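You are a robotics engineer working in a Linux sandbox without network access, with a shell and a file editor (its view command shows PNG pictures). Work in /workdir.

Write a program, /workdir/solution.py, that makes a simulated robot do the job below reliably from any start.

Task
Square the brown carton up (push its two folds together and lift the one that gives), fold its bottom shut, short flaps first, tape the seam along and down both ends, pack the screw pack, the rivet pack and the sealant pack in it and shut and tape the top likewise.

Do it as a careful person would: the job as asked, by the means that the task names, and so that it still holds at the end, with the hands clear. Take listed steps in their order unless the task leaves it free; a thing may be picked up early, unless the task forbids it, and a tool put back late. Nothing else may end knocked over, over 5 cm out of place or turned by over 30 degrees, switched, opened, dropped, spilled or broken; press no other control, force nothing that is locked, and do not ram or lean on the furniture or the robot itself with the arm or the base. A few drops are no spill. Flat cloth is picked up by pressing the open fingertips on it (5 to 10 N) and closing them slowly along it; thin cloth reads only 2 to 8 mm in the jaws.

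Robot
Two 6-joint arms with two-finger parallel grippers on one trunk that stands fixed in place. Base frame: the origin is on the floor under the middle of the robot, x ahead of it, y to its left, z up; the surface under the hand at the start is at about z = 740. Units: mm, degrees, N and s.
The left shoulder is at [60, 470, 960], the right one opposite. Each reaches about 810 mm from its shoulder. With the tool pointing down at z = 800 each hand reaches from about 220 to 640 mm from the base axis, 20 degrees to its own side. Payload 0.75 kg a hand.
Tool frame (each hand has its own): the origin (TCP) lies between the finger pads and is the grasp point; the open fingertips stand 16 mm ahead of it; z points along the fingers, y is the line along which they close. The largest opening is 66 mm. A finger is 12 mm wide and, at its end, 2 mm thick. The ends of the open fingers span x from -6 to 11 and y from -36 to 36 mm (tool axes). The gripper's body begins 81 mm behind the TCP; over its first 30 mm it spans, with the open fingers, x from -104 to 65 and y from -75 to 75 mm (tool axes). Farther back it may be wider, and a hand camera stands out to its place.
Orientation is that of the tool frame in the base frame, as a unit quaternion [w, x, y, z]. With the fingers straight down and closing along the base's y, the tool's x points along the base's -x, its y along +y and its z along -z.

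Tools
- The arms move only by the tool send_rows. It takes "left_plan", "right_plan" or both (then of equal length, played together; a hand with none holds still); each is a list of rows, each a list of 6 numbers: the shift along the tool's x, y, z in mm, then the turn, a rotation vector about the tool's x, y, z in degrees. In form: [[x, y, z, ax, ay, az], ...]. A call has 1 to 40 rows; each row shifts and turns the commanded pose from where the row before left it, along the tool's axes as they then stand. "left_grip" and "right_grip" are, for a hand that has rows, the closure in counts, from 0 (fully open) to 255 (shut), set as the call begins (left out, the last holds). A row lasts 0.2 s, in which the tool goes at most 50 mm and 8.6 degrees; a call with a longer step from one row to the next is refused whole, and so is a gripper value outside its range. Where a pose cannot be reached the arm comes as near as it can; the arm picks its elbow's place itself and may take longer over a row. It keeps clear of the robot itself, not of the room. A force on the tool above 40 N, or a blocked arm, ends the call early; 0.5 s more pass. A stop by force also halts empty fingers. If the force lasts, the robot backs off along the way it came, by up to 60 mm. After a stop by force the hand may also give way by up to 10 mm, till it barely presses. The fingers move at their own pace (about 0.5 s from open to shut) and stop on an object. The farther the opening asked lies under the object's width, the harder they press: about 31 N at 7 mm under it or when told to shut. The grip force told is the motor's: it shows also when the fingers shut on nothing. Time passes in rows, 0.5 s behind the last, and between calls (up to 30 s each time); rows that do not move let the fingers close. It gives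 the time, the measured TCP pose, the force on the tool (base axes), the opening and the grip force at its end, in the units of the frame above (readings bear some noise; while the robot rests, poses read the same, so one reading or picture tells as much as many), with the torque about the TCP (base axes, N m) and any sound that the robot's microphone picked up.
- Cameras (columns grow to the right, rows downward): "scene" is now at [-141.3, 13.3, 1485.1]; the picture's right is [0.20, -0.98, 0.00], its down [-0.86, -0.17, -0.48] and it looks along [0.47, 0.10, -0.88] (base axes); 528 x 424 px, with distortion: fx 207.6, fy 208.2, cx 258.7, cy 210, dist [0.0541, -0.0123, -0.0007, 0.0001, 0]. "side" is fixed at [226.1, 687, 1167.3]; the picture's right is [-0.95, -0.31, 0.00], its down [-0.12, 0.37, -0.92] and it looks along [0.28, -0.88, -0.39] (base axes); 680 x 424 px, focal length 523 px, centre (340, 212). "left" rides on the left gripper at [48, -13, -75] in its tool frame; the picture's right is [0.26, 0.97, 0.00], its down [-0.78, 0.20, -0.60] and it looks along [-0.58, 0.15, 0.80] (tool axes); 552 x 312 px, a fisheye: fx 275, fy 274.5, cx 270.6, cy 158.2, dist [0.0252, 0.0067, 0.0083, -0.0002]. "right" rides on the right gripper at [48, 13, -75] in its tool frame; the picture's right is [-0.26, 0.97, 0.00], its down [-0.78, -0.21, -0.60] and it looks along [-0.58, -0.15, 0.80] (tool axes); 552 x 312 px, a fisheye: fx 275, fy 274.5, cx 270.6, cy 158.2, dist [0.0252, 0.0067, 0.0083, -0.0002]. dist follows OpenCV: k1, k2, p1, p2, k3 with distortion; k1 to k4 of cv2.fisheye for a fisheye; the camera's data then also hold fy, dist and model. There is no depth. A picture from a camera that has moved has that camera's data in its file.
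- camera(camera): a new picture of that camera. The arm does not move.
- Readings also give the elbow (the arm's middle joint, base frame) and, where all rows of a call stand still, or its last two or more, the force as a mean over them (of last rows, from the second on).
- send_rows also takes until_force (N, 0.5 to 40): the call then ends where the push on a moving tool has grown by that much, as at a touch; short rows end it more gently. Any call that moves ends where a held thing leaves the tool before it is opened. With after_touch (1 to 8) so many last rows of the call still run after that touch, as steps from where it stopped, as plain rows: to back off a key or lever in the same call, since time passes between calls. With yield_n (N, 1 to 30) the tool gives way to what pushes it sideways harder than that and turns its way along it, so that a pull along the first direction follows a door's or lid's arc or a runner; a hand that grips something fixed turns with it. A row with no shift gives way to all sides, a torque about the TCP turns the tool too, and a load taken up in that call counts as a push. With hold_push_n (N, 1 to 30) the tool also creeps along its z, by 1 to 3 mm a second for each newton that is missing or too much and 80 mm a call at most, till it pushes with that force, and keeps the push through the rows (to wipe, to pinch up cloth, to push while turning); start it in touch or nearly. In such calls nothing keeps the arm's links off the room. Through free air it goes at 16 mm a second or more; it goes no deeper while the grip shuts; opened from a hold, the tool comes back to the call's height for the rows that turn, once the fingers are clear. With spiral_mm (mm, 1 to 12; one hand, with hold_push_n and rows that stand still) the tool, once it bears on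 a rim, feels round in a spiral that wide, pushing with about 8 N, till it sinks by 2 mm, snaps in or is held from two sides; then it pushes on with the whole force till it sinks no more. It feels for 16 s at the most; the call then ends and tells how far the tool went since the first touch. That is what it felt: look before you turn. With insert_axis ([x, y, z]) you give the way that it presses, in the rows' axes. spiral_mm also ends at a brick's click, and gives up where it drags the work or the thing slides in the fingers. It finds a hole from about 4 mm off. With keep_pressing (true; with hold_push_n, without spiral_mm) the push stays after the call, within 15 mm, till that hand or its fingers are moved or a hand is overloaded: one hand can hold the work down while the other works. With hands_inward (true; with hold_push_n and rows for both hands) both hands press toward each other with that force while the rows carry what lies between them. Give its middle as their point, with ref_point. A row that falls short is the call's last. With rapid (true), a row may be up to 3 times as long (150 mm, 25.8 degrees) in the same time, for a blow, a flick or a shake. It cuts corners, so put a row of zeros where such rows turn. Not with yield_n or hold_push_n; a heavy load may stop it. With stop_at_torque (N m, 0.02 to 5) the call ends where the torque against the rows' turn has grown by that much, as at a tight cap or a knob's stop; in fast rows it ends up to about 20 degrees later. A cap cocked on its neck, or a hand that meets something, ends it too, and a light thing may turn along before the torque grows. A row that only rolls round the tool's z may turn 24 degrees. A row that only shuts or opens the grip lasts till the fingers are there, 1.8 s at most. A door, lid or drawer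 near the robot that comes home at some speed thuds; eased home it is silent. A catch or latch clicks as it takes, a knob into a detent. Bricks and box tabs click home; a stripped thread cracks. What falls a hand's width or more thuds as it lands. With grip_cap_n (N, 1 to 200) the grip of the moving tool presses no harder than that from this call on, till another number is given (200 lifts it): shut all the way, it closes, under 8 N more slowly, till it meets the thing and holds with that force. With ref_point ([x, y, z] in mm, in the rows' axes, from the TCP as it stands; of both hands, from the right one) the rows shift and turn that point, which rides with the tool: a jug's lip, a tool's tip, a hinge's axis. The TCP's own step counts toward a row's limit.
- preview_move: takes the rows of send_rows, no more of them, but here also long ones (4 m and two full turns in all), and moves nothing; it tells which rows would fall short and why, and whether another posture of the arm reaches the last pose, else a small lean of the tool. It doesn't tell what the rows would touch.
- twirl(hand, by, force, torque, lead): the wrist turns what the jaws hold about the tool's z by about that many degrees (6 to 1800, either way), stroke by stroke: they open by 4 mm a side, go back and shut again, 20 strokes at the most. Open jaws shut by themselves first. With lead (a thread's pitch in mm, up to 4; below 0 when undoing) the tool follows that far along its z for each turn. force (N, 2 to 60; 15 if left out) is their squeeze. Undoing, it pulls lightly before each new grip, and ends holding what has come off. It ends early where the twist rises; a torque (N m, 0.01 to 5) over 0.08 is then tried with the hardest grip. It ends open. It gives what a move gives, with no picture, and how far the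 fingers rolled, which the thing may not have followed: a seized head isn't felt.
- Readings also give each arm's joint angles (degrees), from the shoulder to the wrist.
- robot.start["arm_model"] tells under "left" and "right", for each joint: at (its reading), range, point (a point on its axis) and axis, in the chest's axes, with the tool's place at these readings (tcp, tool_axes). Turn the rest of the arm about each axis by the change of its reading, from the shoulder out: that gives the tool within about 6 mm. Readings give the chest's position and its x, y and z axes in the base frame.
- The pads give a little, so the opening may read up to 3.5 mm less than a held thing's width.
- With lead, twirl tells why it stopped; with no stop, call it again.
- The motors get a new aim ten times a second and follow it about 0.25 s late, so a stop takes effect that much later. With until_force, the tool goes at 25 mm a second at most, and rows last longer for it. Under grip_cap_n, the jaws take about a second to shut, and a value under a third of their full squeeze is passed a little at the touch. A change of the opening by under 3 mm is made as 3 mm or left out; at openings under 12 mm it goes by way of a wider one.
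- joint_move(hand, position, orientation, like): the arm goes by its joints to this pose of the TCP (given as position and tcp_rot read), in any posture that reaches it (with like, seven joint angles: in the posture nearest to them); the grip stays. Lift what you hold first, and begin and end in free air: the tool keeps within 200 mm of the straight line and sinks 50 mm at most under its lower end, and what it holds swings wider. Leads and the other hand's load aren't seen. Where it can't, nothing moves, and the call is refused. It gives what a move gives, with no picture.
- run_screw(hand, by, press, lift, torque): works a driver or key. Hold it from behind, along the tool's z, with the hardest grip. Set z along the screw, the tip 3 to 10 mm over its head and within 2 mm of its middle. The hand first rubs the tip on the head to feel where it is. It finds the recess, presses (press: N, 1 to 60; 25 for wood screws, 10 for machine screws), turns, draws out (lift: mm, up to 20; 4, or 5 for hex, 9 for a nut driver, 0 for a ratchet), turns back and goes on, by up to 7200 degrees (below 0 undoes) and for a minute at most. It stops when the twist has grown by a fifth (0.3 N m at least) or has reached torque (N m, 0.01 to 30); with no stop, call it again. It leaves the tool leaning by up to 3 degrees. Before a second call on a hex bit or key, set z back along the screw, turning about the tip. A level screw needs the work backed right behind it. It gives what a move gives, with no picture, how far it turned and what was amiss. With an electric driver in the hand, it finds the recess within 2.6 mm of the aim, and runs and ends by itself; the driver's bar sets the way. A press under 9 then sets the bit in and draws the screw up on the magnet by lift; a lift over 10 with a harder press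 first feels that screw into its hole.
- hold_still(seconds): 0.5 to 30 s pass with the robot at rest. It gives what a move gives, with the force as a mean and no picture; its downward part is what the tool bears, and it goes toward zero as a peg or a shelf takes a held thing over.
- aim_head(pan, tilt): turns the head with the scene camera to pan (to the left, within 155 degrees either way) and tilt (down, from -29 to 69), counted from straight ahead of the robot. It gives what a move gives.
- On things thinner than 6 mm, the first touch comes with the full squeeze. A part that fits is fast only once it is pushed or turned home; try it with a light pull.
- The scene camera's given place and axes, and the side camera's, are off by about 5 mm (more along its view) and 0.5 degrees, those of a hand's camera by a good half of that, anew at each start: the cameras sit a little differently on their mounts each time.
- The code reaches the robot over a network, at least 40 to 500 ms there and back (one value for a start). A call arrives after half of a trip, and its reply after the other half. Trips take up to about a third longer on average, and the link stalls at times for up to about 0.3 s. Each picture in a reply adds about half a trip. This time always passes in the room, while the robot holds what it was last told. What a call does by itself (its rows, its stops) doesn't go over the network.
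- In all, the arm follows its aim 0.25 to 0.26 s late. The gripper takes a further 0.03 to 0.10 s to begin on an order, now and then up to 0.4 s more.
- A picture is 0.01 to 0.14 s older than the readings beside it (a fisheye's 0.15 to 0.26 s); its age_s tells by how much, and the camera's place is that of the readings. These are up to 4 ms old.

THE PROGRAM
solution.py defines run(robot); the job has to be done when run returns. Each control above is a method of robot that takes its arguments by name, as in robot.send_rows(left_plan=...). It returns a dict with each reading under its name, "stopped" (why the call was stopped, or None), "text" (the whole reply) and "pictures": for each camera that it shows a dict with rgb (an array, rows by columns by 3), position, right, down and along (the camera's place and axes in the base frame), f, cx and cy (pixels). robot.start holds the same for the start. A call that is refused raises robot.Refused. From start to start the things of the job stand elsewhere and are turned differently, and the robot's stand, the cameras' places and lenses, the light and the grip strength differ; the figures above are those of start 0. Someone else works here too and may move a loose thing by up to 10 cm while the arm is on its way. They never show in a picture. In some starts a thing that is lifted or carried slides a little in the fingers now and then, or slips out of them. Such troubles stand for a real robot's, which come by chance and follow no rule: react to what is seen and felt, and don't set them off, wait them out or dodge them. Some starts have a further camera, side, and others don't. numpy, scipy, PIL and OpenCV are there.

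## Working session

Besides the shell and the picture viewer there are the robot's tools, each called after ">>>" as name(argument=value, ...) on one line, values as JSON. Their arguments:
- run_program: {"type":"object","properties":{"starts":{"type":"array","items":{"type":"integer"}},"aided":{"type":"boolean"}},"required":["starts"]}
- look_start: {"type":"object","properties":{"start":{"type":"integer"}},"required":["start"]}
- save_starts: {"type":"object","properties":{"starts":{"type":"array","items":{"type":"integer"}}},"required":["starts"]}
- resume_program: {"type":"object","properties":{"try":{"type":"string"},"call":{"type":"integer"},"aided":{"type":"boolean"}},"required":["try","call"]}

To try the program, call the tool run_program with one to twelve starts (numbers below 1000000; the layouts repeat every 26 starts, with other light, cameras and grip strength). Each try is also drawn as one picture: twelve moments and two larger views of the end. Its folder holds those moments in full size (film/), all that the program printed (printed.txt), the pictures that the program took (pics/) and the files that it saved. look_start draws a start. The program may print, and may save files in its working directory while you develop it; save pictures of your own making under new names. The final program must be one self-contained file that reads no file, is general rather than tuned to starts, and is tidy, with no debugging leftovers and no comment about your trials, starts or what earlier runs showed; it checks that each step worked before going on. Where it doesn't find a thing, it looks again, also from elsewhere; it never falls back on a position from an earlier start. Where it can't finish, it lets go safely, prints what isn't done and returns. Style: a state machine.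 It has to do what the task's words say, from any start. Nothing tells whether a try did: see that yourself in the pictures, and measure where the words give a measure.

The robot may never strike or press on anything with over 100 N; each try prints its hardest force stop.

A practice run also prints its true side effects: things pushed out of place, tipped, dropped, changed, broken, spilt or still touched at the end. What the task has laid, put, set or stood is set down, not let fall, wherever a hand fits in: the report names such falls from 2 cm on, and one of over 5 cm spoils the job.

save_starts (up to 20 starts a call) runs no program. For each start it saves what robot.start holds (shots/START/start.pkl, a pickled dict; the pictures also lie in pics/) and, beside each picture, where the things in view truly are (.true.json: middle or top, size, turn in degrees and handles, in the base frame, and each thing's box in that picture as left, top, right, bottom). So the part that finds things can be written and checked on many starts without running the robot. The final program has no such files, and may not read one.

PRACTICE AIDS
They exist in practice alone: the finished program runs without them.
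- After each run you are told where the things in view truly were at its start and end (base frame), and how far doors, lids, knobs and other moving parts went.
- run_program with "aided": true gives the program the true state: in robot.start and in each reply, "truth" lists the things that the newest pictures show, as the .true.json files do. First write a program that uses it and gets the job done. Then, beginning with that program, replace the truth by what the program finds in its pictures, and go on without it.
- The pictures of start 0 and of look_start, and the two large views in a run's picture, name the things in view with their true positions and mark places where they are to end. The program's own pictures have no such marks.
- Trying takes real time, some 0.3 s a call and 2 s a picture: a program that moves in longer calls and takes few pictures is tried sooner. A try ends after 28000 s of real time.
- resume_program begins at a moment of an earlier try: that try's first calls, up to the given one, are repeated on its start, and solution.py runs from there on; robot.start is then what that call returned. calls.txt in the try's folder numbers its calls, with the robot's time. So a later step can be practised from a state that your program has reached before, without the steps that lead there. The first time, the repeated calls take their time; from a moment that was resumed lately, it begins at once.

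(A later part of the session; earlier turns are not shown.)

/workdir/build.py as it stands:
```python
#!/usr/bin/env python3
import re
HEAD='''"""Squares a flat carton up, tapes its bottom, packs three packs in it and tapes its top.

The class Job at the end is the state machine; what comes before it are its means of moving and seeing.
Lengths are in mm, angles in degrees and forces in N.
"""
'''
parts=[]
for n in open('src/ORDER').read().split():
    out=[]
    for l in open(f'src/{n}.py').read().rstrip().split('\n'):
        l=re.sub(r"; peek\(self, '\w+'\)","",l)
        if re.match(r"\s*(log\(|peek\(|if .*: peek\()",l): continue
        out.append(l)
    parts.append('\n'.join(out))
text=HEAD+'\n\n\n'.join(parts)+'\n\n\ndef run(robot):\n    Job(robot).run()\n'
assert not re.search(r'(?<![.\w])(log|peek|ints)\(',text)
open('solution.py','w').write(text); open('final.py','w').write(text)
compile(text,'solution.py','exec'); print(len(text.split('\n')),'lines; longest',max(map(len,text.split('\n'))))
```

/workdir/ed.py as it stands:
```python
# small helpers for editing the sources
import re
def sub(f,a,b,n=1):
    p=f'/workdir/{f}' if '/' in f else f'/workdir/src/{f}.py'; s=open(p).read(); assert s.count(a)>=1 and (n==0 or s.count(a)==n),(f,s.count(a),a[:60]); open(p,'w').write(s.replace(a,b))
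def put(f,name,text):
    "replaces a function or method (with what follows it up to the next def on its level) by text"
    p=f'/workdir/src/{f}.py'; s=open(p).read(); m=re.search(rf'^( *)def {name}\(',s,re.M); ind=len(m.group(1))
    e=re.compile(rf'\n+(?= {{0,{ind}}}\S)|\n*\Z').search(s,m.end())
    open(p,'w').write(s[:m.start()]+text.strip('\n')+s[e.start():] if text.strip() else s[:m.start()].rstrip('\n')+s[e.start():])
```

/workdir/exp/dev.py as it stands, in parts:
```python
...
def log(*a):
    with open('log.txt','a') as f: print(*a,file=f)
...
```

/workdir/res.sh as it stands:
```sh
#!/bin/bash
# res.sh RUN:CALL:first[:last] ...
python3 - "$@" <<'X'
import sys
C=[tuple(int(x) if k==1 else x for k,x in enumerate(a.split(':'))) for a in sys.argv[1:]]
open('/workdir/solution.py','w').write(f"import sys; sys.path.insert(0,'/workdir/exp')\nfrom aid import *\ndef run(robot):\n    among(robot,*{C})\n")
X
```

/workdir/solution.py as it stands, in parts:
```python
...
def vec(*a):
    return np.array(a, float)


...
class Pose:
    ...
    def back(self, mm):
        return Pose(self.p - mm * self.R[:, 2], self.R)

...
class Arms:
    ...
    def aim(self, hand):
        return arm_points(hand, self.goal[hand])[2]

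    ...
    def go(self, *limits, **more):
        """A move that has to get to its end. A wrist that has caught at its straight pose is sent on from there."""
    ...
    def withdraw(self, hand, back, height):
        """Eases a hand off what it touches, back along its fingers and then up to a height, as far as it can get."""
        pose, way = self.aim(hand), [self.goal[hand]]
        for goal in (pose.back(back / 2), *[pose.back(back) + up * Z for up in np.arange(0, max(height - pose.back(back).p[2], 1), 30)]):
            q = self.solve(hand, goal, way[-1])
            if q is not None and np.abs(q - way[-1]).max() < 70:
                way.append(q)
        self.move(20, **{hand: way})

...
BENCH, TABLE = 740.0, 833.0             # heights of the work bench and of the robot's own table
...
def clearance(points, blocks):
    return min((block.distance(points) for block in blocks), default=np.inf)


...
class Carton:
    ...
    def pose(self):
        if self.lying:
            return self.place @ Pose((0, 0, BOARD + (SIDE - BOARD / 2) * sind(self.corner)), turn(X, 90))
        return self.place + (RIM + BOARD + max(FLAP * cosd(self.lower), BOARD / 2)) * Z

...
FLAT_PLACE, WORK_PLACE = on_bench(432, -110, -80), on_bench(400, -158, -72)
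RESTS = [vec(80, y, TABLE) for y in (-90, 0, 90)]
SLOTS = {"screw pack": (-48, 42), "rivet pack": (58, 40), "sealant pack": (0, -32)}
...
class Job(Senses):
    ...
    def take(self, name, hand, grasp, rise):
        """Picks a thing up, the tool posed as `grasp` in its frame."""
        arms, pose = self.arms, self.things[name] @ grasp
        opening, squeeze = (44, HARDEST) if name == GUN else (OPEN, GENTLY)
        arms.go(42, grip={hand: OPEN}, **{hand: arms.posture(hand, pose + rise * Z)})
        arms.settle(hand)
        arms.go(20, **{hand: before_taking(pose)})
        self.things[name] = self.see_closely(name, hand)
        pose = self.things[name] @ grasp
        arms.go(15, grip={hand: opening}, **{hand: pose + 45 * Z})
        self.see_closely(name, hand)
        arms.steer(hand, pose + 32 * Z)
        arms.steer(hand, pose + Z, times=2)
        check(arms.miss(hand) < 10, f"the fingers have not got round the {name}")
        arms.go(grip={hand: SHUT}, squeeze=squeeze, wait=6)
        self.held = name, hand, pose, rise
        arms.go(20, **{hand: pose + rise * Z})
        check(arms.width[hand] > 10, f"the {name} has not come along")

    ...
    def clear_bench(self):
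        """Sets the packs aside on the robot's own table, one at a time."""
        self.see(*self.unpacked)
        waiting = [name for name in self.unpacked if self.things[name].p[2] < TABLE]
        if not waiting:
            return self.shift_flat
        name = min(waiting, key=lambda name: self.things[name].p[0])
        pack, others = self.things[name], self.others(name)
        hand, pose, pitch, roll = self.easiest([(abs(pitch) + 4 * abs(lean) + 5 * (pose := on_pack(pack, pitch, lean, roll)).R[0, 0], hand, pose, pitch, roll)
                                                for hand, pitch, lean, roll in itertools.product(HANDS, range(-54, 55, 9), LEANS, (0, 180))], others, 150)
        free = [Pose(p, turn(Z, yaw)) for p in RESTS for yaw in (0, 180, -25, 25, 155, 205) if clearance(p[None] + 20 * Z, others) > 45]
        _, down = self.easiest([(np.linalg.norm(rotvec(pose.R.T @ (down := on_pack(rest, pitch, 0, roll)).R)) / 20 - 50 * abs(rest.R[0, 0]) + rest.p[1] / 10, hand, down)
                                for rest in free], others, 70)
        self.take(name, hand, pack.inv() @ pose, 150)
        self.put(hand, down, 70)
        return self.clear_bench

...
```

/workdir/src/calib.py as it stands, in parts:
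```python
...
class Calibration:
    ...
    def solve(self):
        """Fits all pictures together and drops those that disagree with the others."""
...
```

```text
truly, parts that move: brown carton left bottom flap turns from 90 (shut) to 0 (open) degrees: 0 at the start, 0 to 98.9 on the way, 44.7 at the end; brown carton front bottom flap turns from 90 (shut) to 0 (open) degrees: 0 at the start, -4.6 to 14.4 on the way, -2.3 at the end; brown carton back bottom flap turns from 90 (shut) to 0 (open) degrees: 0 at the start, -7.8 to 11.1 on the way, -1.7 at the end; brown carton left wall turns from 90 (shut) to 0 (open) degrees: 2 at the start, 2 to 93.7 on the way, 84.7 at the end; brown carton right bottom flap turns from 90 (shut) to 0 (open) degrees: -0 at the start, -0.9 to 79.1 on the way, 40.4 at the end; brown carton back wall turns from 90 (shut) to 0 (open) degrees: 178 at the start, 86.3 to 178 on the way, 95.3 at the end; brown carton left top flap turns from 90 (shut) to 0 (open) degrees: 0 at the start, -0.1 to 0 on the way, 0 at the end; brown carton front top flap turns from 90 (shut) to 0 (open) degrees: 0 at the start, -6.3 to 1.4 on the way, -0.8 at the end
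fold_right: an arm was stopped on its way
fold_long: an arm was stopped on its way
recover: the carton cannot be made out
recover: the carton cannot be made out
recover: the carton cannot be made out
recover: the carton cannot be made out
recover: the carton cannot be made out
recover: the carton cannot be made out
recover: the carton cannot be made out
recover: the carton cannot be made out
recover: the carton cannot be made out
Not done: shutting and taping its bottom, packing the screw pack, packing the rivet pack, packing the sealant pack, shutting and taping its top

start 230: the program ran to its end; ended at 223 s after 114 calls; force stops 1, the hardest at 58 N; side effects: parcel screws is still touched; parcel rivets is still touched; picture: runs/102_start230/film.png
truly, at the start (base frame, mm): brown carton middle [337.0, -125.0, 742.0], turned -68.0 degrees; screw pack middle [326.0, 148.0, 760.0], turned -61.0 degrees; brown carton inside top [295.0, -142.0, 828.0], turned -68.0 degrees; rivet pack middle [425.0, 275.0, 758.0], turned -95.0 degrees; sealant pack middle [475.0, 166.0, 757.0], turned -85.0 degrees; brown carton left wall middle [324.0, -93.0, 749.0], turned to 2.0 degrees (shut 90.0, open 0.0); brown carton left bottom flap middle [240.0, -126.0, 749.0], turned to 0.0 degrees (shut 90.0, open 0.0); brown carton front bottom flap middle [249.0, -160.0, 742.0], turned to 0.0 degrees (shut 90.0, open 0.0); brown carton left top flap middle [407.0, -60.0, 749.0], turned to 0.0 degrees (shut 90.0, open 0.0); brown carton back wall middle [399.0, -283.0, 752.0], turned to 178.0 degrees (shut 90.0, open 0.0); brown carton front top flap middle [424.0, -91.0, 742.0], turned to 0.0 degrees (shut 90.0, open 0.0); brown carton back bottom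 flap middle [312.0, -318.0, 752.0], turned to 0.0 degrees (shut 90.0, open 0.0); brown carton back top flap middle [486.0, -249.0, 752.0], turned to 0.0 degrees (shut 90.0, open 0.0); red tape gun middle [411.0, -460.0, 769.0], turned -9.0 degrees
truly, at the end (base frame, mm): brown carton middle [337.0, -125.0, 742.0], turned -68.0 degrees; screw pack middle [78.0, -79.0, 853.0], turned -90.0 degrees; brown carton inside top [295.0, -142.0, 828.0], turned -68.0 degrees; rivet pack middle [81.0, 101.0, 851.0], turned -88.0 degrees; sealant pack middle [475.0, 166.0, 757.0], turned -85.0 degrees; red tape gun middle [411.0, -460.0, 769.0], turned -9.0 degrees
truly, parts that move: brown carton left wall turns from 90 (shut) to 0 (open) degrees: 2 at the start, 2 to 2 on the way, 2 at the end; brown carton left bottom flap turns from 90 (shut) to 0 (open) degrees: 0 at the start, 0 to 0 on the way, 0 at the end; brown carton front bottom flap turns from 90 (shut) to 0 (open) degrees: 0 at the start, 0 to 0 on the way, 0 at the end; brown carton left top flap turns from 90 (shut) to 0 (open) degrees: 0 at the start, 0 to 0 on the way, 0 at the end; brown carton back wall turns from 90 (shut) to 0 (open) degrees: 178 at the start, 178 to 178 on the way, 178 at the end; brown carton front top flap turns from 90 (shut) to 0 (open) degrees: 0 at the start, 0 to 0 on the way, 0 at the end; brown carton back bottom flap turns from 90 (shut) to 0 (open) degrees: 0 at the start, 0 to 0 on the way, 0 at the end; brown carton back top flap turns from 90 (shut) to 0 (open) degrees: 0 at the start, 0 to 0 on the way, 0 at the end
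clear_bench: an arm was stopped on its way
clear_bench: no hand can get at it
clear_bench: no hand can get at it
clear_bench: no hand can get at it
clear_bench: no hand can get at it
clear_bench: no hand can get at it
clear_bench: no hand can get at it
clear_bench: no hand can get at it
Not done: squaring the carton up, shutting and taping its bottom, packing the screw pack, packing the rivet pack, packing the sealant pack, shutting and taping its top

start 231: the program ran to its end; ended at 1250 s after 552 calls; force stops 0; side effects: none; picture: runs/102_start231/film.png
truly, at the start (base frame, mm): screw pack middle [327.0, 110.0, 760.0], turned -103.0 degrees; brown carton inside top [382.0, -145.0, 828.0], turned -90.0 degrees; rivet pack middle [467.0, 156.0, 758.0], turned -95.0 degrees; sealant pack middle [556.0, 111.0, 757.0], turned -10.0 degrees; brown carton back bottom flap middle [334.0, -315.0, 752.0], turned to 0.0 degrees (shut 90.0, open 0.0); brown carton front bottom flap middle [333.0, -145.0, 742.0], turned to 0.0 degrees (shut 90.0, open 0.0); brown carton left bottom flap middle [336.0, -110.0, 749.0], turned to 0.0 degrees (shut 90.0, open 0.0); brown carton back wall middle [427.0, -314.0, 752.0], turned to 178.0 degrees (shut 90.0, open 0.0); brown carton left wall middle [426.0, -109.0, 749.0], turned to 2.0 degrees (shut 90.0, open 0.0); brown carton back top flap middle [521.0, -314.0, 752.0], turned to 0.0 degrees (shut 90.0, open 0.0); brown carton front top flap middle [520.0, -144.0, 742.0], turned to 0.0 degrees (shut 90.0, open 0.0); brown carton left top flap middle [516.0, -109.0, 749.0], turned to 0.0 degrees (shut 90.0, open 0.0)
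truly, at the end (base frame, mm): brown carton middle [527.0, -143.0, 792.0], turned -81.0 degrees; screw pack middle [474.0, -89.0, 767.0], turned -166.0 degrees; brown carton inside top [441.0, -157.0, 748.0], turned -81.0 degrees; rivet pack middle [489.0, -216.0, 765.0], turned -168.0 degrees; sealant pack middle [411.0, -158.0, 764.0], turned 6.0 degrees; brown carton right top flap middle [462.0, -280.0, 882.0], turned to 1.4 degrees (shut 90.0, open 0.0); brown carton back top flap middle [357.0, -178.0, 886.0], turned to 0.2 degrees (shut 90.0, open 0.0); red tape gun middle [449.0, -568.0, 769.0], turned 15.0 degrees; brown carton right wall middle [462.0, -281.0, 792.0], turned to 87.7 degrees (shut 90.0, open 0.0)
truly, parts that move: brown carton back bottom flap turns from 90 (shut) to 0 (open) degrees: 0 at the start, -8.1 to 90.3 on the way, 89.9 at the end; brown carton front bottom flap turns from 90 (shut) to 0 (open) degrees: 0 at the start, -2.7 to 90.3 on the way, 89.9 at the end; brown carton left bottom flap turns from 90 (shut) to 0 (open) degrees: 0 at the start, 0 to 111.6 on the way, 89.7 at the end; brown carton back wall turns from 90 (shut) to 0 (open) degrees: 178 at the start, 89.7 to 178 on the way, 92.3 at the end; brown carton left wall turns from 90 (shut) to 0 (open) degrees: 2 at the start, 2 to 90.3 on the way, 87.7 at the end; brown carton back top flap turns from 90 (shut) to 0 (open) degrees: 0 at the start, -7.8 to 3.1 on the way, 0.2 at the end; brown carton front top flap turns from 90 (shut) to 0 (open) degrees: 0 at the start, -0.9 to 17.5 on the way, 2.8 at the end; brown carton left top flap turns from 90 (shut) to 0 (open) degrees: 0 at the start, -0.3 to 2.1 on the way, 1.4 at the end
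keep_shut: the long flaps have not gone down
keep_shut: the carton has turned too far to be taped
pack: something is in the way
fold_top: an arm was stopped on its way
fold_top: an arm was stopped on its way
fold_top: an arm was stopped on its way
fold_top: an arm was stopped on its way
fold_top: an arm was stopped on its way
fold_top: an arm was stopped on its way
fold_top: an arm was stopped on its way
fold_top: an arm was stopped on its way
Not done: shutting and taping its top

start 232: the program ran to its end; ended at 1451 s after 606 calls; force stops 0; side effects: parcel is still touched; parcel screws is still touched; parcel rivets is still touched; parcel sealant is still touched; picture: runs/102_start232/film.png
truly, at the start (base frame, mm): screw pack middle [326.0, 44.0, 760.0], turned -74.0 degrees; brown carton inside top [443.0, -232.0, 828.0], turned -91.0 degrees; rivet pack middle [446.0, 109.0, 758.0], turned -69.0 degrees; sealant pack middle [503.0, -4.0, 757.0], turned -122.0 degrees; brown carton back bottom flap middle [392.0, -401.0, 752.0], turned to 0.0 degrees (shut 90.0, open 0.0); brown carton front bottom flap middle [394.0, -231.0, 742.0], turned to 0.0 degrees (shut 90.0, open 0.0); brown carton back wall middle [486.0, -402.0, 752.0], turned to 178.0 degrees (shut 90.0, open 0.0); brown carton left bottom flap middle [398.0, -196.0, 749.0], turned to 0.0 degrees (shut 90.0, open 0.0); brown carton left wall middle [488.0, -197.0, 749.0], turned to 2.0 degrees (shut 90.0, open 0.0); brown carton back top flap middle [580.0, -404.0, 752.0], turned to 0.0 degrees (shut 90.0, open 0.0); brown carton front top flap middle [582.0, -234.0, 742.0], turned to 0.0 degrees (shut 90.0, open 0.0); brown carton left top flap middle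 [578.0, -199.0, 749.0], turned to 0.0 degrees (shut 90.0, open 0.0); red tape gun middle [432.0, -623.0, 769.0], turned -11.0 degrees
truly, at the end (base frame, mm): brown carton middle [194.0, -204.0, 847.0], turned -76.0 degrees; screw pack middle [91.0, -81.0, 853.0], turned -94.0 degrees; brown carton inside top [233.0, -194.0, 936.0], turned -76.0 degrees; rivet pack middle [90.0, 11.0, 851.0], turned -94.0 degrees; sealant pack middle [85.0, 99.0, 850.0], turned -95.0 degrees; brown carton right wall middle [289.0, -306.0, 901.0], turned to 89.4 degrees (shut 90.0, open 0.0); brown carton right bottom flap middle [251.0, -271.0, 938.0], turned to 89.7 degrees (shut 90.0, open 0.0); brown carton back bottom flap middle [263.0, -188.0, 968.0], turned to 89.6 degrees (shut 90.0, open 0.0); brown carton back wall middle [326.0, -173.0, 955.0], turned to 90.6 degrees (shut 90.0, open 0.0); brown carton right top flap middle [343.0, -292.0, 830.0], turned to 1.2 degrees (shut 90.0, open 0.0); brown carton front bottom flap middle [196.0, -203.0, 914.0], turned to 89.6 degrees (shut 90.0, open 0.0); brown carton back top flap middle [383.0, -159.0, 881.0], turned to -0.5 degrees (shut 90.0, open 0.0); red tape gun middle [431.0, -633.0, 769.0], turned -11.0 degrees
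truly, parts that move: brown carton back bottom flap turns from 90 (shut) to 0 (open) degrees: 0 at the start, -8.3 to 90.3 on the way, 89.6 at the end; brown carton front bottom flap turns from 90 (shut) to 0 (open) degrees: 0 at the start, -6.2 to 90.3 on the way, 89.6 at the end; brown carton back wall turns from 90 (shut) to 0 (open) degrees: 178 at the start, 89.2 to 178 on the way, 90.6 at the end; brown carton left bottom flap turns from 90 (shut) to 0 (open) degrees: 0 at the start, 0 to 96.9 on the way, 89.7 at the end; brown carton left wall turns from 90 (shut) to 0 (open) degrees: 2 at the start, 2 to 90.8 on the way, 89.4 at the end; brown carton back top flap turns from 90 (shut) to 0 (open) degrees: 0 at the start, -0.9 to 5.2 on the way, -0.5 at the end; brown carton front top flap turns from 90 (shut) to 0 (open) degrees: 0 at the start, -4.5 to 7.5 on the way, 1 at the end; brown carton left top flap turns from 90 (shut) to 0 (open) degrees: 0 at the start, -0.3 to 6.3 on the way, 1.2 at the end
fold_long: the carton is not as it should be
Not done: tape is not seen down both ends of the bottom seam
pack: the carton is not as it should be
recover: the carton cannot be made out
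recover: the carton cannot be made out
recover: the carton cannot be made out
recover: the carton cannot be made out
recover: the carton cannot be made out
recover: the carton cannot be made out
recover: the carton cannot be made out
recover: the carton cannot be made out
recover: the carton cannot be made out
Not done: packing the screw pack, packing the rivet pack, packing the sealant pack, shutting and taping its top

start 233: the program ran to its end; ended at 933 s after 367 calls; force stops 0; side effects: parcel screws is still touched; parcel rivets is still touched; parcel sealant is still touched; picture: runs/102_start233/film.png
truly, at the start (base frame, mm): brown carton middle [395.0, -190.0, 742.0], turned -84.0 degrees; screw pack middle [370.0, 16.0, 760.0], turned -106.0 degrees; brown carton inside top [351.0, -195.0, 828.0], turned -84.0 degrees; rivet pack middle [446.0, 127.0, 758.0], turned -90.0 degrees; sealant pack middle [515.0, 12.0, 757.0], turned -58.0 degrees; brown carton left wall middle [391.0, -155.0, 749.0], turned to 2.0 degrees (shut 90.0, open 0.0); brown carton back wall middle [413.0, -359.0, 752.0], turned to 178.0 degrees (shut 90.0, open 0.0); brown carton front bottom flap middle [302.0, -200.0, 742.0], turned to 0.0 degrees (shut 90.0, open 0.0); brown carton left bottom flap middle [302.0, -164.0, 749.0], turned to 0.0 degrees (shut 90.0, open 0.0); brown carton front top flap middle [488.0, -180.0, 742.0], turned to 0.0 degrees (shut 90.0, open 0.0); brown carton left top flap middle [481.0, -146.0, 749.0], turned to 0.0 degrees (shut 90.0, open 0.0); brown carton back bottom flap middle [319.0, -369.0, 752.0], turned to 0.0 degrees (shut 90.0, open 0.0); brown carton back top flap middle [506.0, -349.0, 752.0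], turned to 0.0 degrees (shut 90.0, open 0.0); brown carton right wall middle [416.0, -394.0, 745.0], turned to 2.0 degrees (shut 90.0, open 0.0); brown carton right bottom flap middle [327.0, -403.0, 745.0], turned to -0.0 degrees (shut 90.0, open 0.0); brown carton right top flap middle [506.0, -385.0, 745.0], turned to -0.0 degrees (shut 90.0, open 0.0)
truly, at the end (base frame, mm): brown carton middle [191.0, -210.0, 871.0], turned -82.0 degrees; screw pack middle [80.0, -97.0, 853.0], turned -94.0 degrees; brown carton inside top [275.0, -198.0, 918.0], turned -82.0 degrees; rivet pack middle [79.0, -7.0, 851.0], turned -95.0 degrees; sealant pack middle [81.0, 87.0, 850.0], turned -91.0 degrees; brown carton right bottom flap middle [288.0, -279.0, 922.0], turned to 88.9 degrees (shut 90.0, open 0.0); brown carton right wall middle [295.0, -322.0, 875.0], turned to 87.7 degrees (shut 90.0, open 0.0); brown carton back bottom flap middle [328.0, -197.0, 953.0], turned to 51.7 degrees (shut 90.0, open 0.0); brown carton front bottom flap middle [222.0, -205.0, 949.0], turned to 52.9 degrees (shut 90.0, open 0.0); brown carton back wall middle [364.0, -192.0, 877.0], turned to 92.3 degrees (shut 90.0, open 0.0); brown carton right top flap middle [298.0, -321.0, 785.0], turned to 0.6 degrees (shut 90.0, open 0.0); brown carton left bottom flap middle [263.0, -123.0, 921.0], turned to 88.9 degrees (shut 90.0, open 0.0)
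truly, parts that move: brown carton left wall turns from 90 (shut) to 0 (open) degrees: 2 at the start, 2 to 91.3 on the way, 87.7 at the end; brown carton back wall turns from 90 (shut) to 0 (open) degrees: 178 at the start, 88.7 to 178 on the way, 92.3 at the end; brown carton front bottom flap turns from 90 (shut) to 0 (open) degrees: 0 at the start, -4.1 to 90.3 on the way, 52.9 at the end; brown carton left bottom flap turns from 90 (shut) to 0 (open) degrees: 0 at the start, 0 to 99.3 on the way, 88.9 at the end; brown carton front top flap turns from 90 (shut) to 0 (open) degrees: 0 at the start, -3.7 to 10 on the way, -1.4 at the end; brown carton left top flap turns from 90 (shut) to 0 (open) degrees: 0 at the start, -0.8 to 2.1 on the way, 0.4 at the end; brown carton back bottom flap turns from 90 (shut) to 0 (open) degrees: 0 at the start, -7.3 to 88.2 on the way, 51.7 at the end; brown carton back top flap turns from 90 (shut) to 0 (open) degrees: 0 at the start, -3 to 1.4 on the way, 0.7 at the end
keep_shut: the carton has turned too far to be taped
keep_shut: the long flaps have not gone down
keep_shut: the long flaps have not gone down
keep_shut: the long flaps have not gone down
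keep_shut: the long flaps have not gone down
keep_shut: the long flaps have not gone down
keep_shut: the carton has turned too far to be taped
keep_shut: the carton has turned too far to be taped
keep_shut: the carton has turned too far to be taped
keep_shut: the carton has turned too far to be taped
Not done: shutting and taping its bottom, packing the screw pack, packing the rivet pack, packing the sealant pack, shutting and taping its top

start 234: the program ran to its end; ended at 1165 s after 567 calls; force stops 1, the hardest at 43 N; side effects: parcel sealant is still touched; picture: runs/102_start234/film.png
truly, at the start (base frame, mm): brown carton middle [480.0, -120.0, 742.0], turned -119.0 degrees; screw pack middle [335.0, 146.0, 760.0], turned -3.0 degrees; brown carton inside top [441.0, -99.0, 828.0], turned -119.0 degrees; rivet pack middle [428.0, 231.0, 758.0], turned -87.0 degrees; sealant pack middle [552.0, 128.0, 757.0], turned -63.0 degrees; brown carton back bottom flap middle [316.0, -225.0, 752.0], turned to 0.0 degrees (shut 90.0, open 0.0); brown carton back wall middle [399.0, -269.0, 752.0], turned to 178.0 degrees (shut 90.0, open 0.0); brown carton right bottom flap middle [303.0, -257.0, 745.0], turned to -0.0 degrees (shut 90.0, open 0.0); brown carton front bottom flap middle [398.0, -75.0, 742.0], turned to 0.0 degrees (shut 90.0, open 0.0); brown carton left bottom flap middle [418.0, -46.0, 749.0], turned to 0.0 degrees (shut 90.0, open 0.0); brown carton back top flap middle [481.0, -314.0, 752.0], turned to 0.0 degrees (shut 90.0, open 0.0); brown carton left wall middle [497.0, -89.0, 749.0], turned to 2.0 degrees (shut 90.0, open 0.0); brown carton front top flap middle [562.0, -165.0, 742.0], turned to 0.0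 degrees (shut 90.0, open 0.0); brown carton left top flap middle [576.0, -132.0, 749.0], turned to 0.0 degrees (shut 90.0, open 0.0); red tape gun middle [475.0, -533.0, 769.0], turned -4.0 degrees
truly, at the end (base frame, mm): brown carton middle [492.0, -130.0, 792.0], turned -74.0 degrees; screw pack middle [438.0, -108.0, 767.0], turned -161.0 degrees; brown carton inside top [408.0, -154.0, 748.0], turned -74.0 degrees; rivet pack middle [465.0, -207.0, 766.0], turned 14.0 degrees; sealant pack middle [86.0, 99.0, 850.0], turned -87.0 degrees; brown carton right top flap middle [444.0, -273.0, 883.0], turned to 1.4 degrees (shut 90.0, open 0.0); brown carton back top flap middle [329.0, -184.0, 888.0], turned to 1.4 degrees (shut 90.0, open 0.0); red tape gun middle [480.0, -540.0, 769.0], turned -3.0 degrees; brown carton right wall middle [444.0, -274.0, 793.0], turned to 87.8 degrees (shut 90.0, open 0.0)
truly, parts that move: brown carton back bottom flap turns from 90 (shut) to 0 (open) degrees: 0 at the start, -7.8 to 90.3 on the way, 90 at the end; brown carton back wall turns from 90 (shut) to 0 (open) degrees: 178 at the start, 89.1 to 178 on the way, 92.2 at the end; brown carton right bottom flap turns from 90 (shut) to 0 (open) degrees: -0 at the start, -0 to 90 on the way, 89.7 at the end; brown carton front bottom flap turns from 90 (shut) to 0 (open) degrees: 0 at the start, -3.4 to 89.8 on the way, 89.5 at the end; brown carton left bottom flap turns from 90 (shut) to 0 (open) degrees: 0 at the start, 0 to 96 on the way, 89.7 at the end; brown carton back top flap turns from 90 (shut) to 0 (open) degrees: 0 at the start, -2.2 to 3.5 on the way, 1.4 at the end; brown carton left wall turns from 90 (shut) to 0 (open) degrees: 2 at the start, 2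 to 91 on the way, 87.8 at the end; brown carton front top flap turns from 90 (shut) to 0 (open) degrees: 0 at the start, -1.5 to 6.7 on the way, -1.5 at the end
tip_over: an arm was stopped on its way
tip_over: the carton is not as it should be
pack: something is in the way
pack: the sealant pack is no longer where it was
pack: the sealant pack is no longer where it was
pack: the sealant pack is no longer where it was
pack: the sealant pack is no longer where it was
pack: the sealant pack is no longer where it was
pack: the sealant pack is no longer where it was
pack: the sealant pack is no longer where it was
Not done: packing the sealant pack, shutting and taping its top

start 235: the program ran to its end; ended at 207 s after 117 calls; force stops 0; side effects: parcel screws is still touched; parcel rivets is still touched; parcel sealant is still touched; picture: runs/102_start235/film.png
truly, at the start (base frame, mm): brown carton middle [392.0, -99.0, 742.0], turned -58.0 degrees; screw pack middle [377.0, 96.0, 760.0], turned -120.0 degrees; brown carton inside top [354.0, -122.0, 828.0], turned -58.0 degrees; rivet pack middle [428.0, 209.0, 758.0], turned -78.0 degrees; sealant pack middle [591.0, 114.0, 757.0], turned -32.0 degrees; brown carton left bottom flap middle [297.0, -116.0, 749.0], turned to 0.0 degrees (shut 90.0, open 0.0); brown carton front bottom flap middle [312.0, -148.0, 742.0], turned to 0.0 degrees (shut 90.0, open 0.0); brown carton left wall middle [374.0, -69.0, 749.0], turned to 2.0 degrees (shut 90.0, open 0.0); brown carton left top flap middle [450.0, -21.0, 749.0], turned to 0.0 degrees (shut 90.0, open 0.0); brown carton back bottom flap middle [402.0, -292.0, 752.0], turned to 0.0 degrees (shut 90.0, open 0.0); brown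 carton front top flap middle [472.0, -49.0, 742.0], turned to 0.0 degrees (shut 90.0, open 0.0); brown carton back wall middle [482.0, -243.0, 752.0], turned to 178.0 degrees (shut 90.0, open 0.0); brown carton right bottom flap middle [424.0, -320.0, 745.0], turned to -0.0 degrees (shut 90.0, open 0.0); brown carton right wall middle [500.0, -273.0, 745.0], turned to 2.0 degrees (shut 90.0, open 0.0); brown carton back top flap middle [561.0, -194.0, 752.0], turned to 0.0 degrees (shut 90.0, open 0.0); brown carton right top flap middle [577.0, -225.0, 745.0], turned to -0.0 degrees (shut 90.0, open 0.0)
truly, at the end (base frame, mm): screw pack middle [75.0, -89.0, 853.0], turned -86.0 degrees; brown carton inside top [354.0, -122.0, 828.0], turned -58.0 degrees; rivet pack middle [73.0, 2.0, 851.0], turned -86.0 degrees; sealant pack middle [578.0, 116.0, 852.0], turned -34.0 degrees; brown carton left top flap middle [450.0, -21.0, 749.0], turned to 0.0 degrees (shut 90.0, open 0.0); brown carton front top flap middle [472.0, -49.0, 742.0], turned to 0.0 degrees (shut 90.0, open 0.0); brown carton left wall middle [374.0, -69.0, 749.0], turned to 2.0 degrees (shut 90.0, open 0.0); carton leaflet middle [843.0, -71.0, 873.0], turned -77.0 degrees; brown carton back top flap middle [561.0, -194.0, 752.0], turned to 0.0 degrees (shut 90.0, open 0.0); brown carton right top flap middle [577.0, -225.0, 745.0], turned to -0.0 degrees (shut 90.0, open 0.0); brown carton left bottom flap middle [297.0, -116.0, 749.0], turned to 0.0 degrees (shut 90.0, open 0.0); brown carton back wall middle [482.0, -243.0, 752.0], turned to 178.0 degrees (shut 90.0, open 0.0); brown carton front bottom flap middle [312.0, -148.0, 742.0], turned to 0.0 degrees (shut 90.0, open 0.0); red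 tape gun middle [428.0, -514.0, 769.0], turned 1.0 degrees; brown carton right wall middle [500.0, -273.0, 745.0], turned to 2.0 degrees (shut 90.0, open 0.0)
truly, parts that move: brown carton left bottom flap turns from 90 (shut) to 0 (open) degrees: 0 at the start, 0 to 0 on the way, 0 at the end; brown carton front bottom flap turns from 90 (shut) to 0 (open) degrees: 0 at the start, 0 to 0 on the way, 0 at the end; brown carton left wall turns from 90 (shut) to 0 (open) degrees: 2 at the start, 2 to 2 on the way, 2 at the end; brown carton left top flap turns from 90 (shut) to 0 (open) degrees: 0 at the start, 0 to 0 on the way, 0 at the end; brown carton back bottom flap turns from 90 (shut) to 0 (open) degrees: 0 at the start, 0 to 0 on the way, 0 at the end; brown carton front top flap turns from 90 (shut) to 0 (open) degrees: 0 at the start, 0 to 0 on the way, 0 at the end; brown carton back wall turns from 90 (shut) to 0 (open) degrees: 178 at the start, 178 to 178 on the way, 178 at the end; brown carton right bottom flap turns from 90 (shut) to 0 (open) degrees: -0 at the start, -0 to -0 on the way, -0 at the end
clear_bench: the left hand cannot get to [597. 120. 921.]
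recover: the left hand cannot get to [597. 120. 921.]
recover: the left hand cannot get to [597. 120. 921.]
recover: the left hand cannot get to [597. 120. 921.]
recover: the left hand cannot get to [597. 120. 921.]
recover: the left hand cannot get to [597. 120. 921.]
recover: the left hand cannot get to [597. 120. 921.]
recover: the left hand cannot get to [597. 120. 921.]
recover: the left hand cannot get to [597. 120. 921.]
recover: the left hand cannot get to [597. 120. 921.]
recover: the left hand cannot get to [597. 120. 921.]
Not done: squaring the carton up, shutting and taping its bottom, packing the screw pack, packing the rivet pack, packing the sealant pack, shutting and taping its top
```

```bash
cd /workdir; echo "solve() calls in the built file: $(grep -c 'fit.solve()' solution.py)"; grep -nE "^\s*(log\(|peek\(|if .*: peek\()" src/*.py | cut -c1-170; sed -n '/^class Calibration/,$p' src/calib.py | grep -n "solve\|def "
```

```text
solve() calls in the built file: 0
src/job.py:151:        log(shift, twist)
src/job.py:179:            peek(self, 'side')
src/job.py:189:        log(span, shrunk)
src/job.py:313:        log("      tips", *map(ints, tips))
src/job.py:410:            log("      roller", ints([roller_height(top, arms.at("right"), self.seat, self.twist()), self.twist(), twist, shift]))
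src/job.py:418:        peek(self, 'side')
src/job.py:495:        log(name, way, room(way))
src/senses.py:107:        log("      seat", seat, covered(seat).mean())
src/senses.py:131:        log("      contents", *[int(4 * inside(c).sum()) for c in colours.values()])
src/senses.py:145:        log("      tape", ints(100 * gain(view.brown, seam)), ints(100 * gain(view.light, seam)), ints(100 * gain(view.brown, wall)))
src/senses.py:153:            log("      recognise", *[f"{str(getattr(m, '__name__', m))[:8]}:{support(view, c):.0f}/{s:.2f}" for c, s, m in found])
src/senses.py:187:        log(np.array(fit.solve()), fit.zero, fit.flat.p)
7:    def __init__(self, scene, flat):
13:    def apply(self, x):
24:    def add(self, hand, q, view):
36:            def residuals(c):
46:    def count(self, hand):
49:    def residuals(self, x):
56:    def solve(self):
```

```bash
cd /workdir && sed -n 1,45p exp/dev.py | cut -c1-220
```

```text
# loads the sources into one namespace
import sys, pickle, json, os, glob
ORDER=open('/workdir/src/ORDER').read().split()
for _n in ORDER: exec(compile(open(f'/workdir/src/{_n}.py').read(),f'/workdir/src/{_n}.py','exec'))
np.set_printoptions(precision=1,suppress=True,linewidth=200)
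def log(*a):
    with open('log.txt','a') as f: print(*a,file=f)
def short(n): return ''.join('K' if w=='back' else w[0] for w in n.split())
class Proxy:
    """counts and logs the calls, keeps pictures with the calibrated state"""
    def __init__(s,robot): s.r=robot; s.start=robot.start; s.Refused=robot.Refused; s.n=0; s.job=None; s.seen={}; s.quiet=False; s.ex=[]; s.clock=0
    def __getattr__(s,name):
        def call(**kw):
            r=getattr(s.r,name)(**kw); s.n+=1; j=s.job
            if name=='camera':
                c=kw['camera']; p=r['pictures'][c]; T=r.get('truth') or []
                T={t['name'].replace('brown carton ',''):t for t in (T['things'] if isinstance(T,dict) else T)}; s.seen.update(T)
                cv2.imwrite(f'p{s.n:03d}_{c}.png',np.asarray(p['rgb'])[:,:,::-1])
                pickle.dump(dict(pic=p,truth=T,cam=c,at={h:j.arms.at(h) for h in HANDS},q={h:j.arms.joints(h) for h in HANDS},w=j.arms.width,state=state(j)[0]),open(f'p{s.n:03d}_{c}.pkl','wb'))
            elif name=='send_rows':
                s.seen={}; s.clock=r['clock']; s.last=r
                s.ex+=[l.replace('the force on the tool ','').split('; the comm')[0].replace('approached as far as the arm can','').replace(' (1 is at the shoulder)','').replace('(the readings are from after the stop)','
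            return r
        return call
def ints(v): return '['+' '.join(str(int(round(x))) for x in v)+']'
_move=Arms.move
def _logged(a,*p,**k):
    P=a.robot; P.ex=[]; ok=_move(a,*p,**k); o=f"#{P.n} t{P.clock:.0f}"
    for h in HANDS:
        if h in k or h in (k.get('grip') or {}):
            T,G=a.at(h),a.aim(h); o+=f" {h[0].upper()}{ints(T.p)} e{ints(T.p-G.p)} a{np.linalg.norm(rotvec(G.R.T@T.R)):.0f} F{ints(a.force[h])} w{a.width[h]:.0f}"+(f" g{P.last.get(h+'_grasp_force',0):.0f}" if a.opening[h
            if ok: open('joints2.txt','a').write(json.dumps([h,P.n,a.goal[h].tolist(),a.joints(h).tolist(),a.give[h].tolist(),a.drift[h].tolist(),a.force[h].tolist()])+'\n')
    if any(P.ex) or not P.quiet: log(o,*P.ex)
    return ok
Arms.move=_logged
def state(j): return {k:v for k,v in j.__dict__.items() if k not in('robot','arms')},{k:v for k,v in j.arms.__dict__.items() if k in('zero','command','angles','goal','give','drift','unsettled','friction')}
def begin(robot,resume=None):
    P=Proxy(robot); j=Job(P); P.job=j
    if resume:
        P.n,(a,b)=pickle.load(open(glob.glob(f'/workdir/runs/{resume[0]}*/ck_{resume[1]}.pkl')[0],'rb')); j.__dict__.update(a); j.arms.__dict__.update(b)
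        if 'goal' not in b:
            for h in HANDS: j.arms.goal[h]=min(postures(h,b['command'][h]),key=lambda q:np.abs(q-b.get('angles',j.arms.angles)[h]).sum())+b['zero'][h]
    return j
def mark(j,name=''):
    j.arms.read(j.robot.hold_still(seconds=0.5)); pickle.dump((j.robot.n,state(j)),open(f'ck_{j.robot.n}.pkl','wb')); log('== checkpoint',j.robot.n,name)
```

```bash
cd /workdir && sed -n '/    def solve(self):/,$p' src/calib.py && python3 - <<'E'
from ed import *
sub('senses','''        log(np.array(fit.solve()), fit.zero, fit.flat.p)
''','''        fit.solve()
        log(fit.zero, fit.flat.p)
''')
sub('job','''        self.held = name, hand, pose, rise
        arms.go(20, **{hand: pose + rise * Z})
''','''        arms.withdraw(hand, 0, pose.p[2] + rise)
        self.held = name, hand, pose, arms.aim(hand).p[2] - pose.p[2]
''')
sub('arms','''        pose, way = self.aim(hand), [self.goal[hand]]
        for goal in (pose.back(back / 2), *[pose.back(back) + up * Z for up in np.arange(0, max(height - pose.back(back).p[2], 1), 30)]):
''','''        pose, way = self.aim(hand).back(back), [self.goal[hand]]
        rise = max(height - pose.p[2], 0)
        for goal in (pose.back(-back / 2), *[pose + up * Z for up in np.linspace(0, rise, 2 + int(rise / 38))]):
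''')
sub('job','RESTS = [vec(80, y, TABLE) for y in (-90, 0, 90)]','RESTS = [vec(80, y, TABLE) for y in (-90, 0, 20, 90, 110)]')
sub('job','clearance(p[None] + 20 * Z, others) > 45','clearance(p[None] + 20 * Z, others) > 48')
sub('./build.py','''l): continue''','''l): called|=set(re.findall(r'([\\w.]+)\\(',l)); continue''')
sub('./build.py','parts=[]','parts=[]; called=set()')
open('build.py','a').write("\nprint('calls in stripped lines:',sorted(called))\n")
E
grep -n "after set_upright" runs/097_start26/log.txt | head -1; ./res.sh 097_start26:$(grep "after set_upright" runs/097_start26/log.txt | head -1 | awk '{print $3}'):pack && ./dry.py 2>&1 | tail -2; ./build.py; grep -c "fit.solve()" solution.py
```

```text
    def solve(self):
        """Fits all pictures together and drops those that disagree with the others."""
        while True:
            self.apply(self.x)
            self.scene_matches = match_flat(self.scene, refine_flat(self.scene, self.flat), 2.5)
            for loss in ("soft_l1", "cauchy"):
                self.x = least_squares(self.residuals, self.x, loss=loss, max_nfev=12).x
            self.apply(self.x)
            errors = [np.abs(misses(view, self.flat, carton)).mean() for _, _, view, carton, _ in self.shots]
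            if max(errors, default=0) < 1.6:
                return errors
            del self.shots[int(np.argmax(errors))]
294:== checkpoint 289 after set_upright
t257 !! right table 11 lowest 818
dry ok, time 313
1696 lines; longest 169
calls in stripped lines: ['.mean', '.sum', 'arms.at', 'colours.values', 'covered', 'gain', 'getattr', 'inside', 'int', 'ints', 'log', 'map', 'peek', 'roller_height', 'room', 'self.twist', 'str', 'support']
1
```

```bash
cd /workdir && cmp solution.py final.py && rm -rf src_bak14 && cp -r src src_bak14
```

```text
(no output)
```

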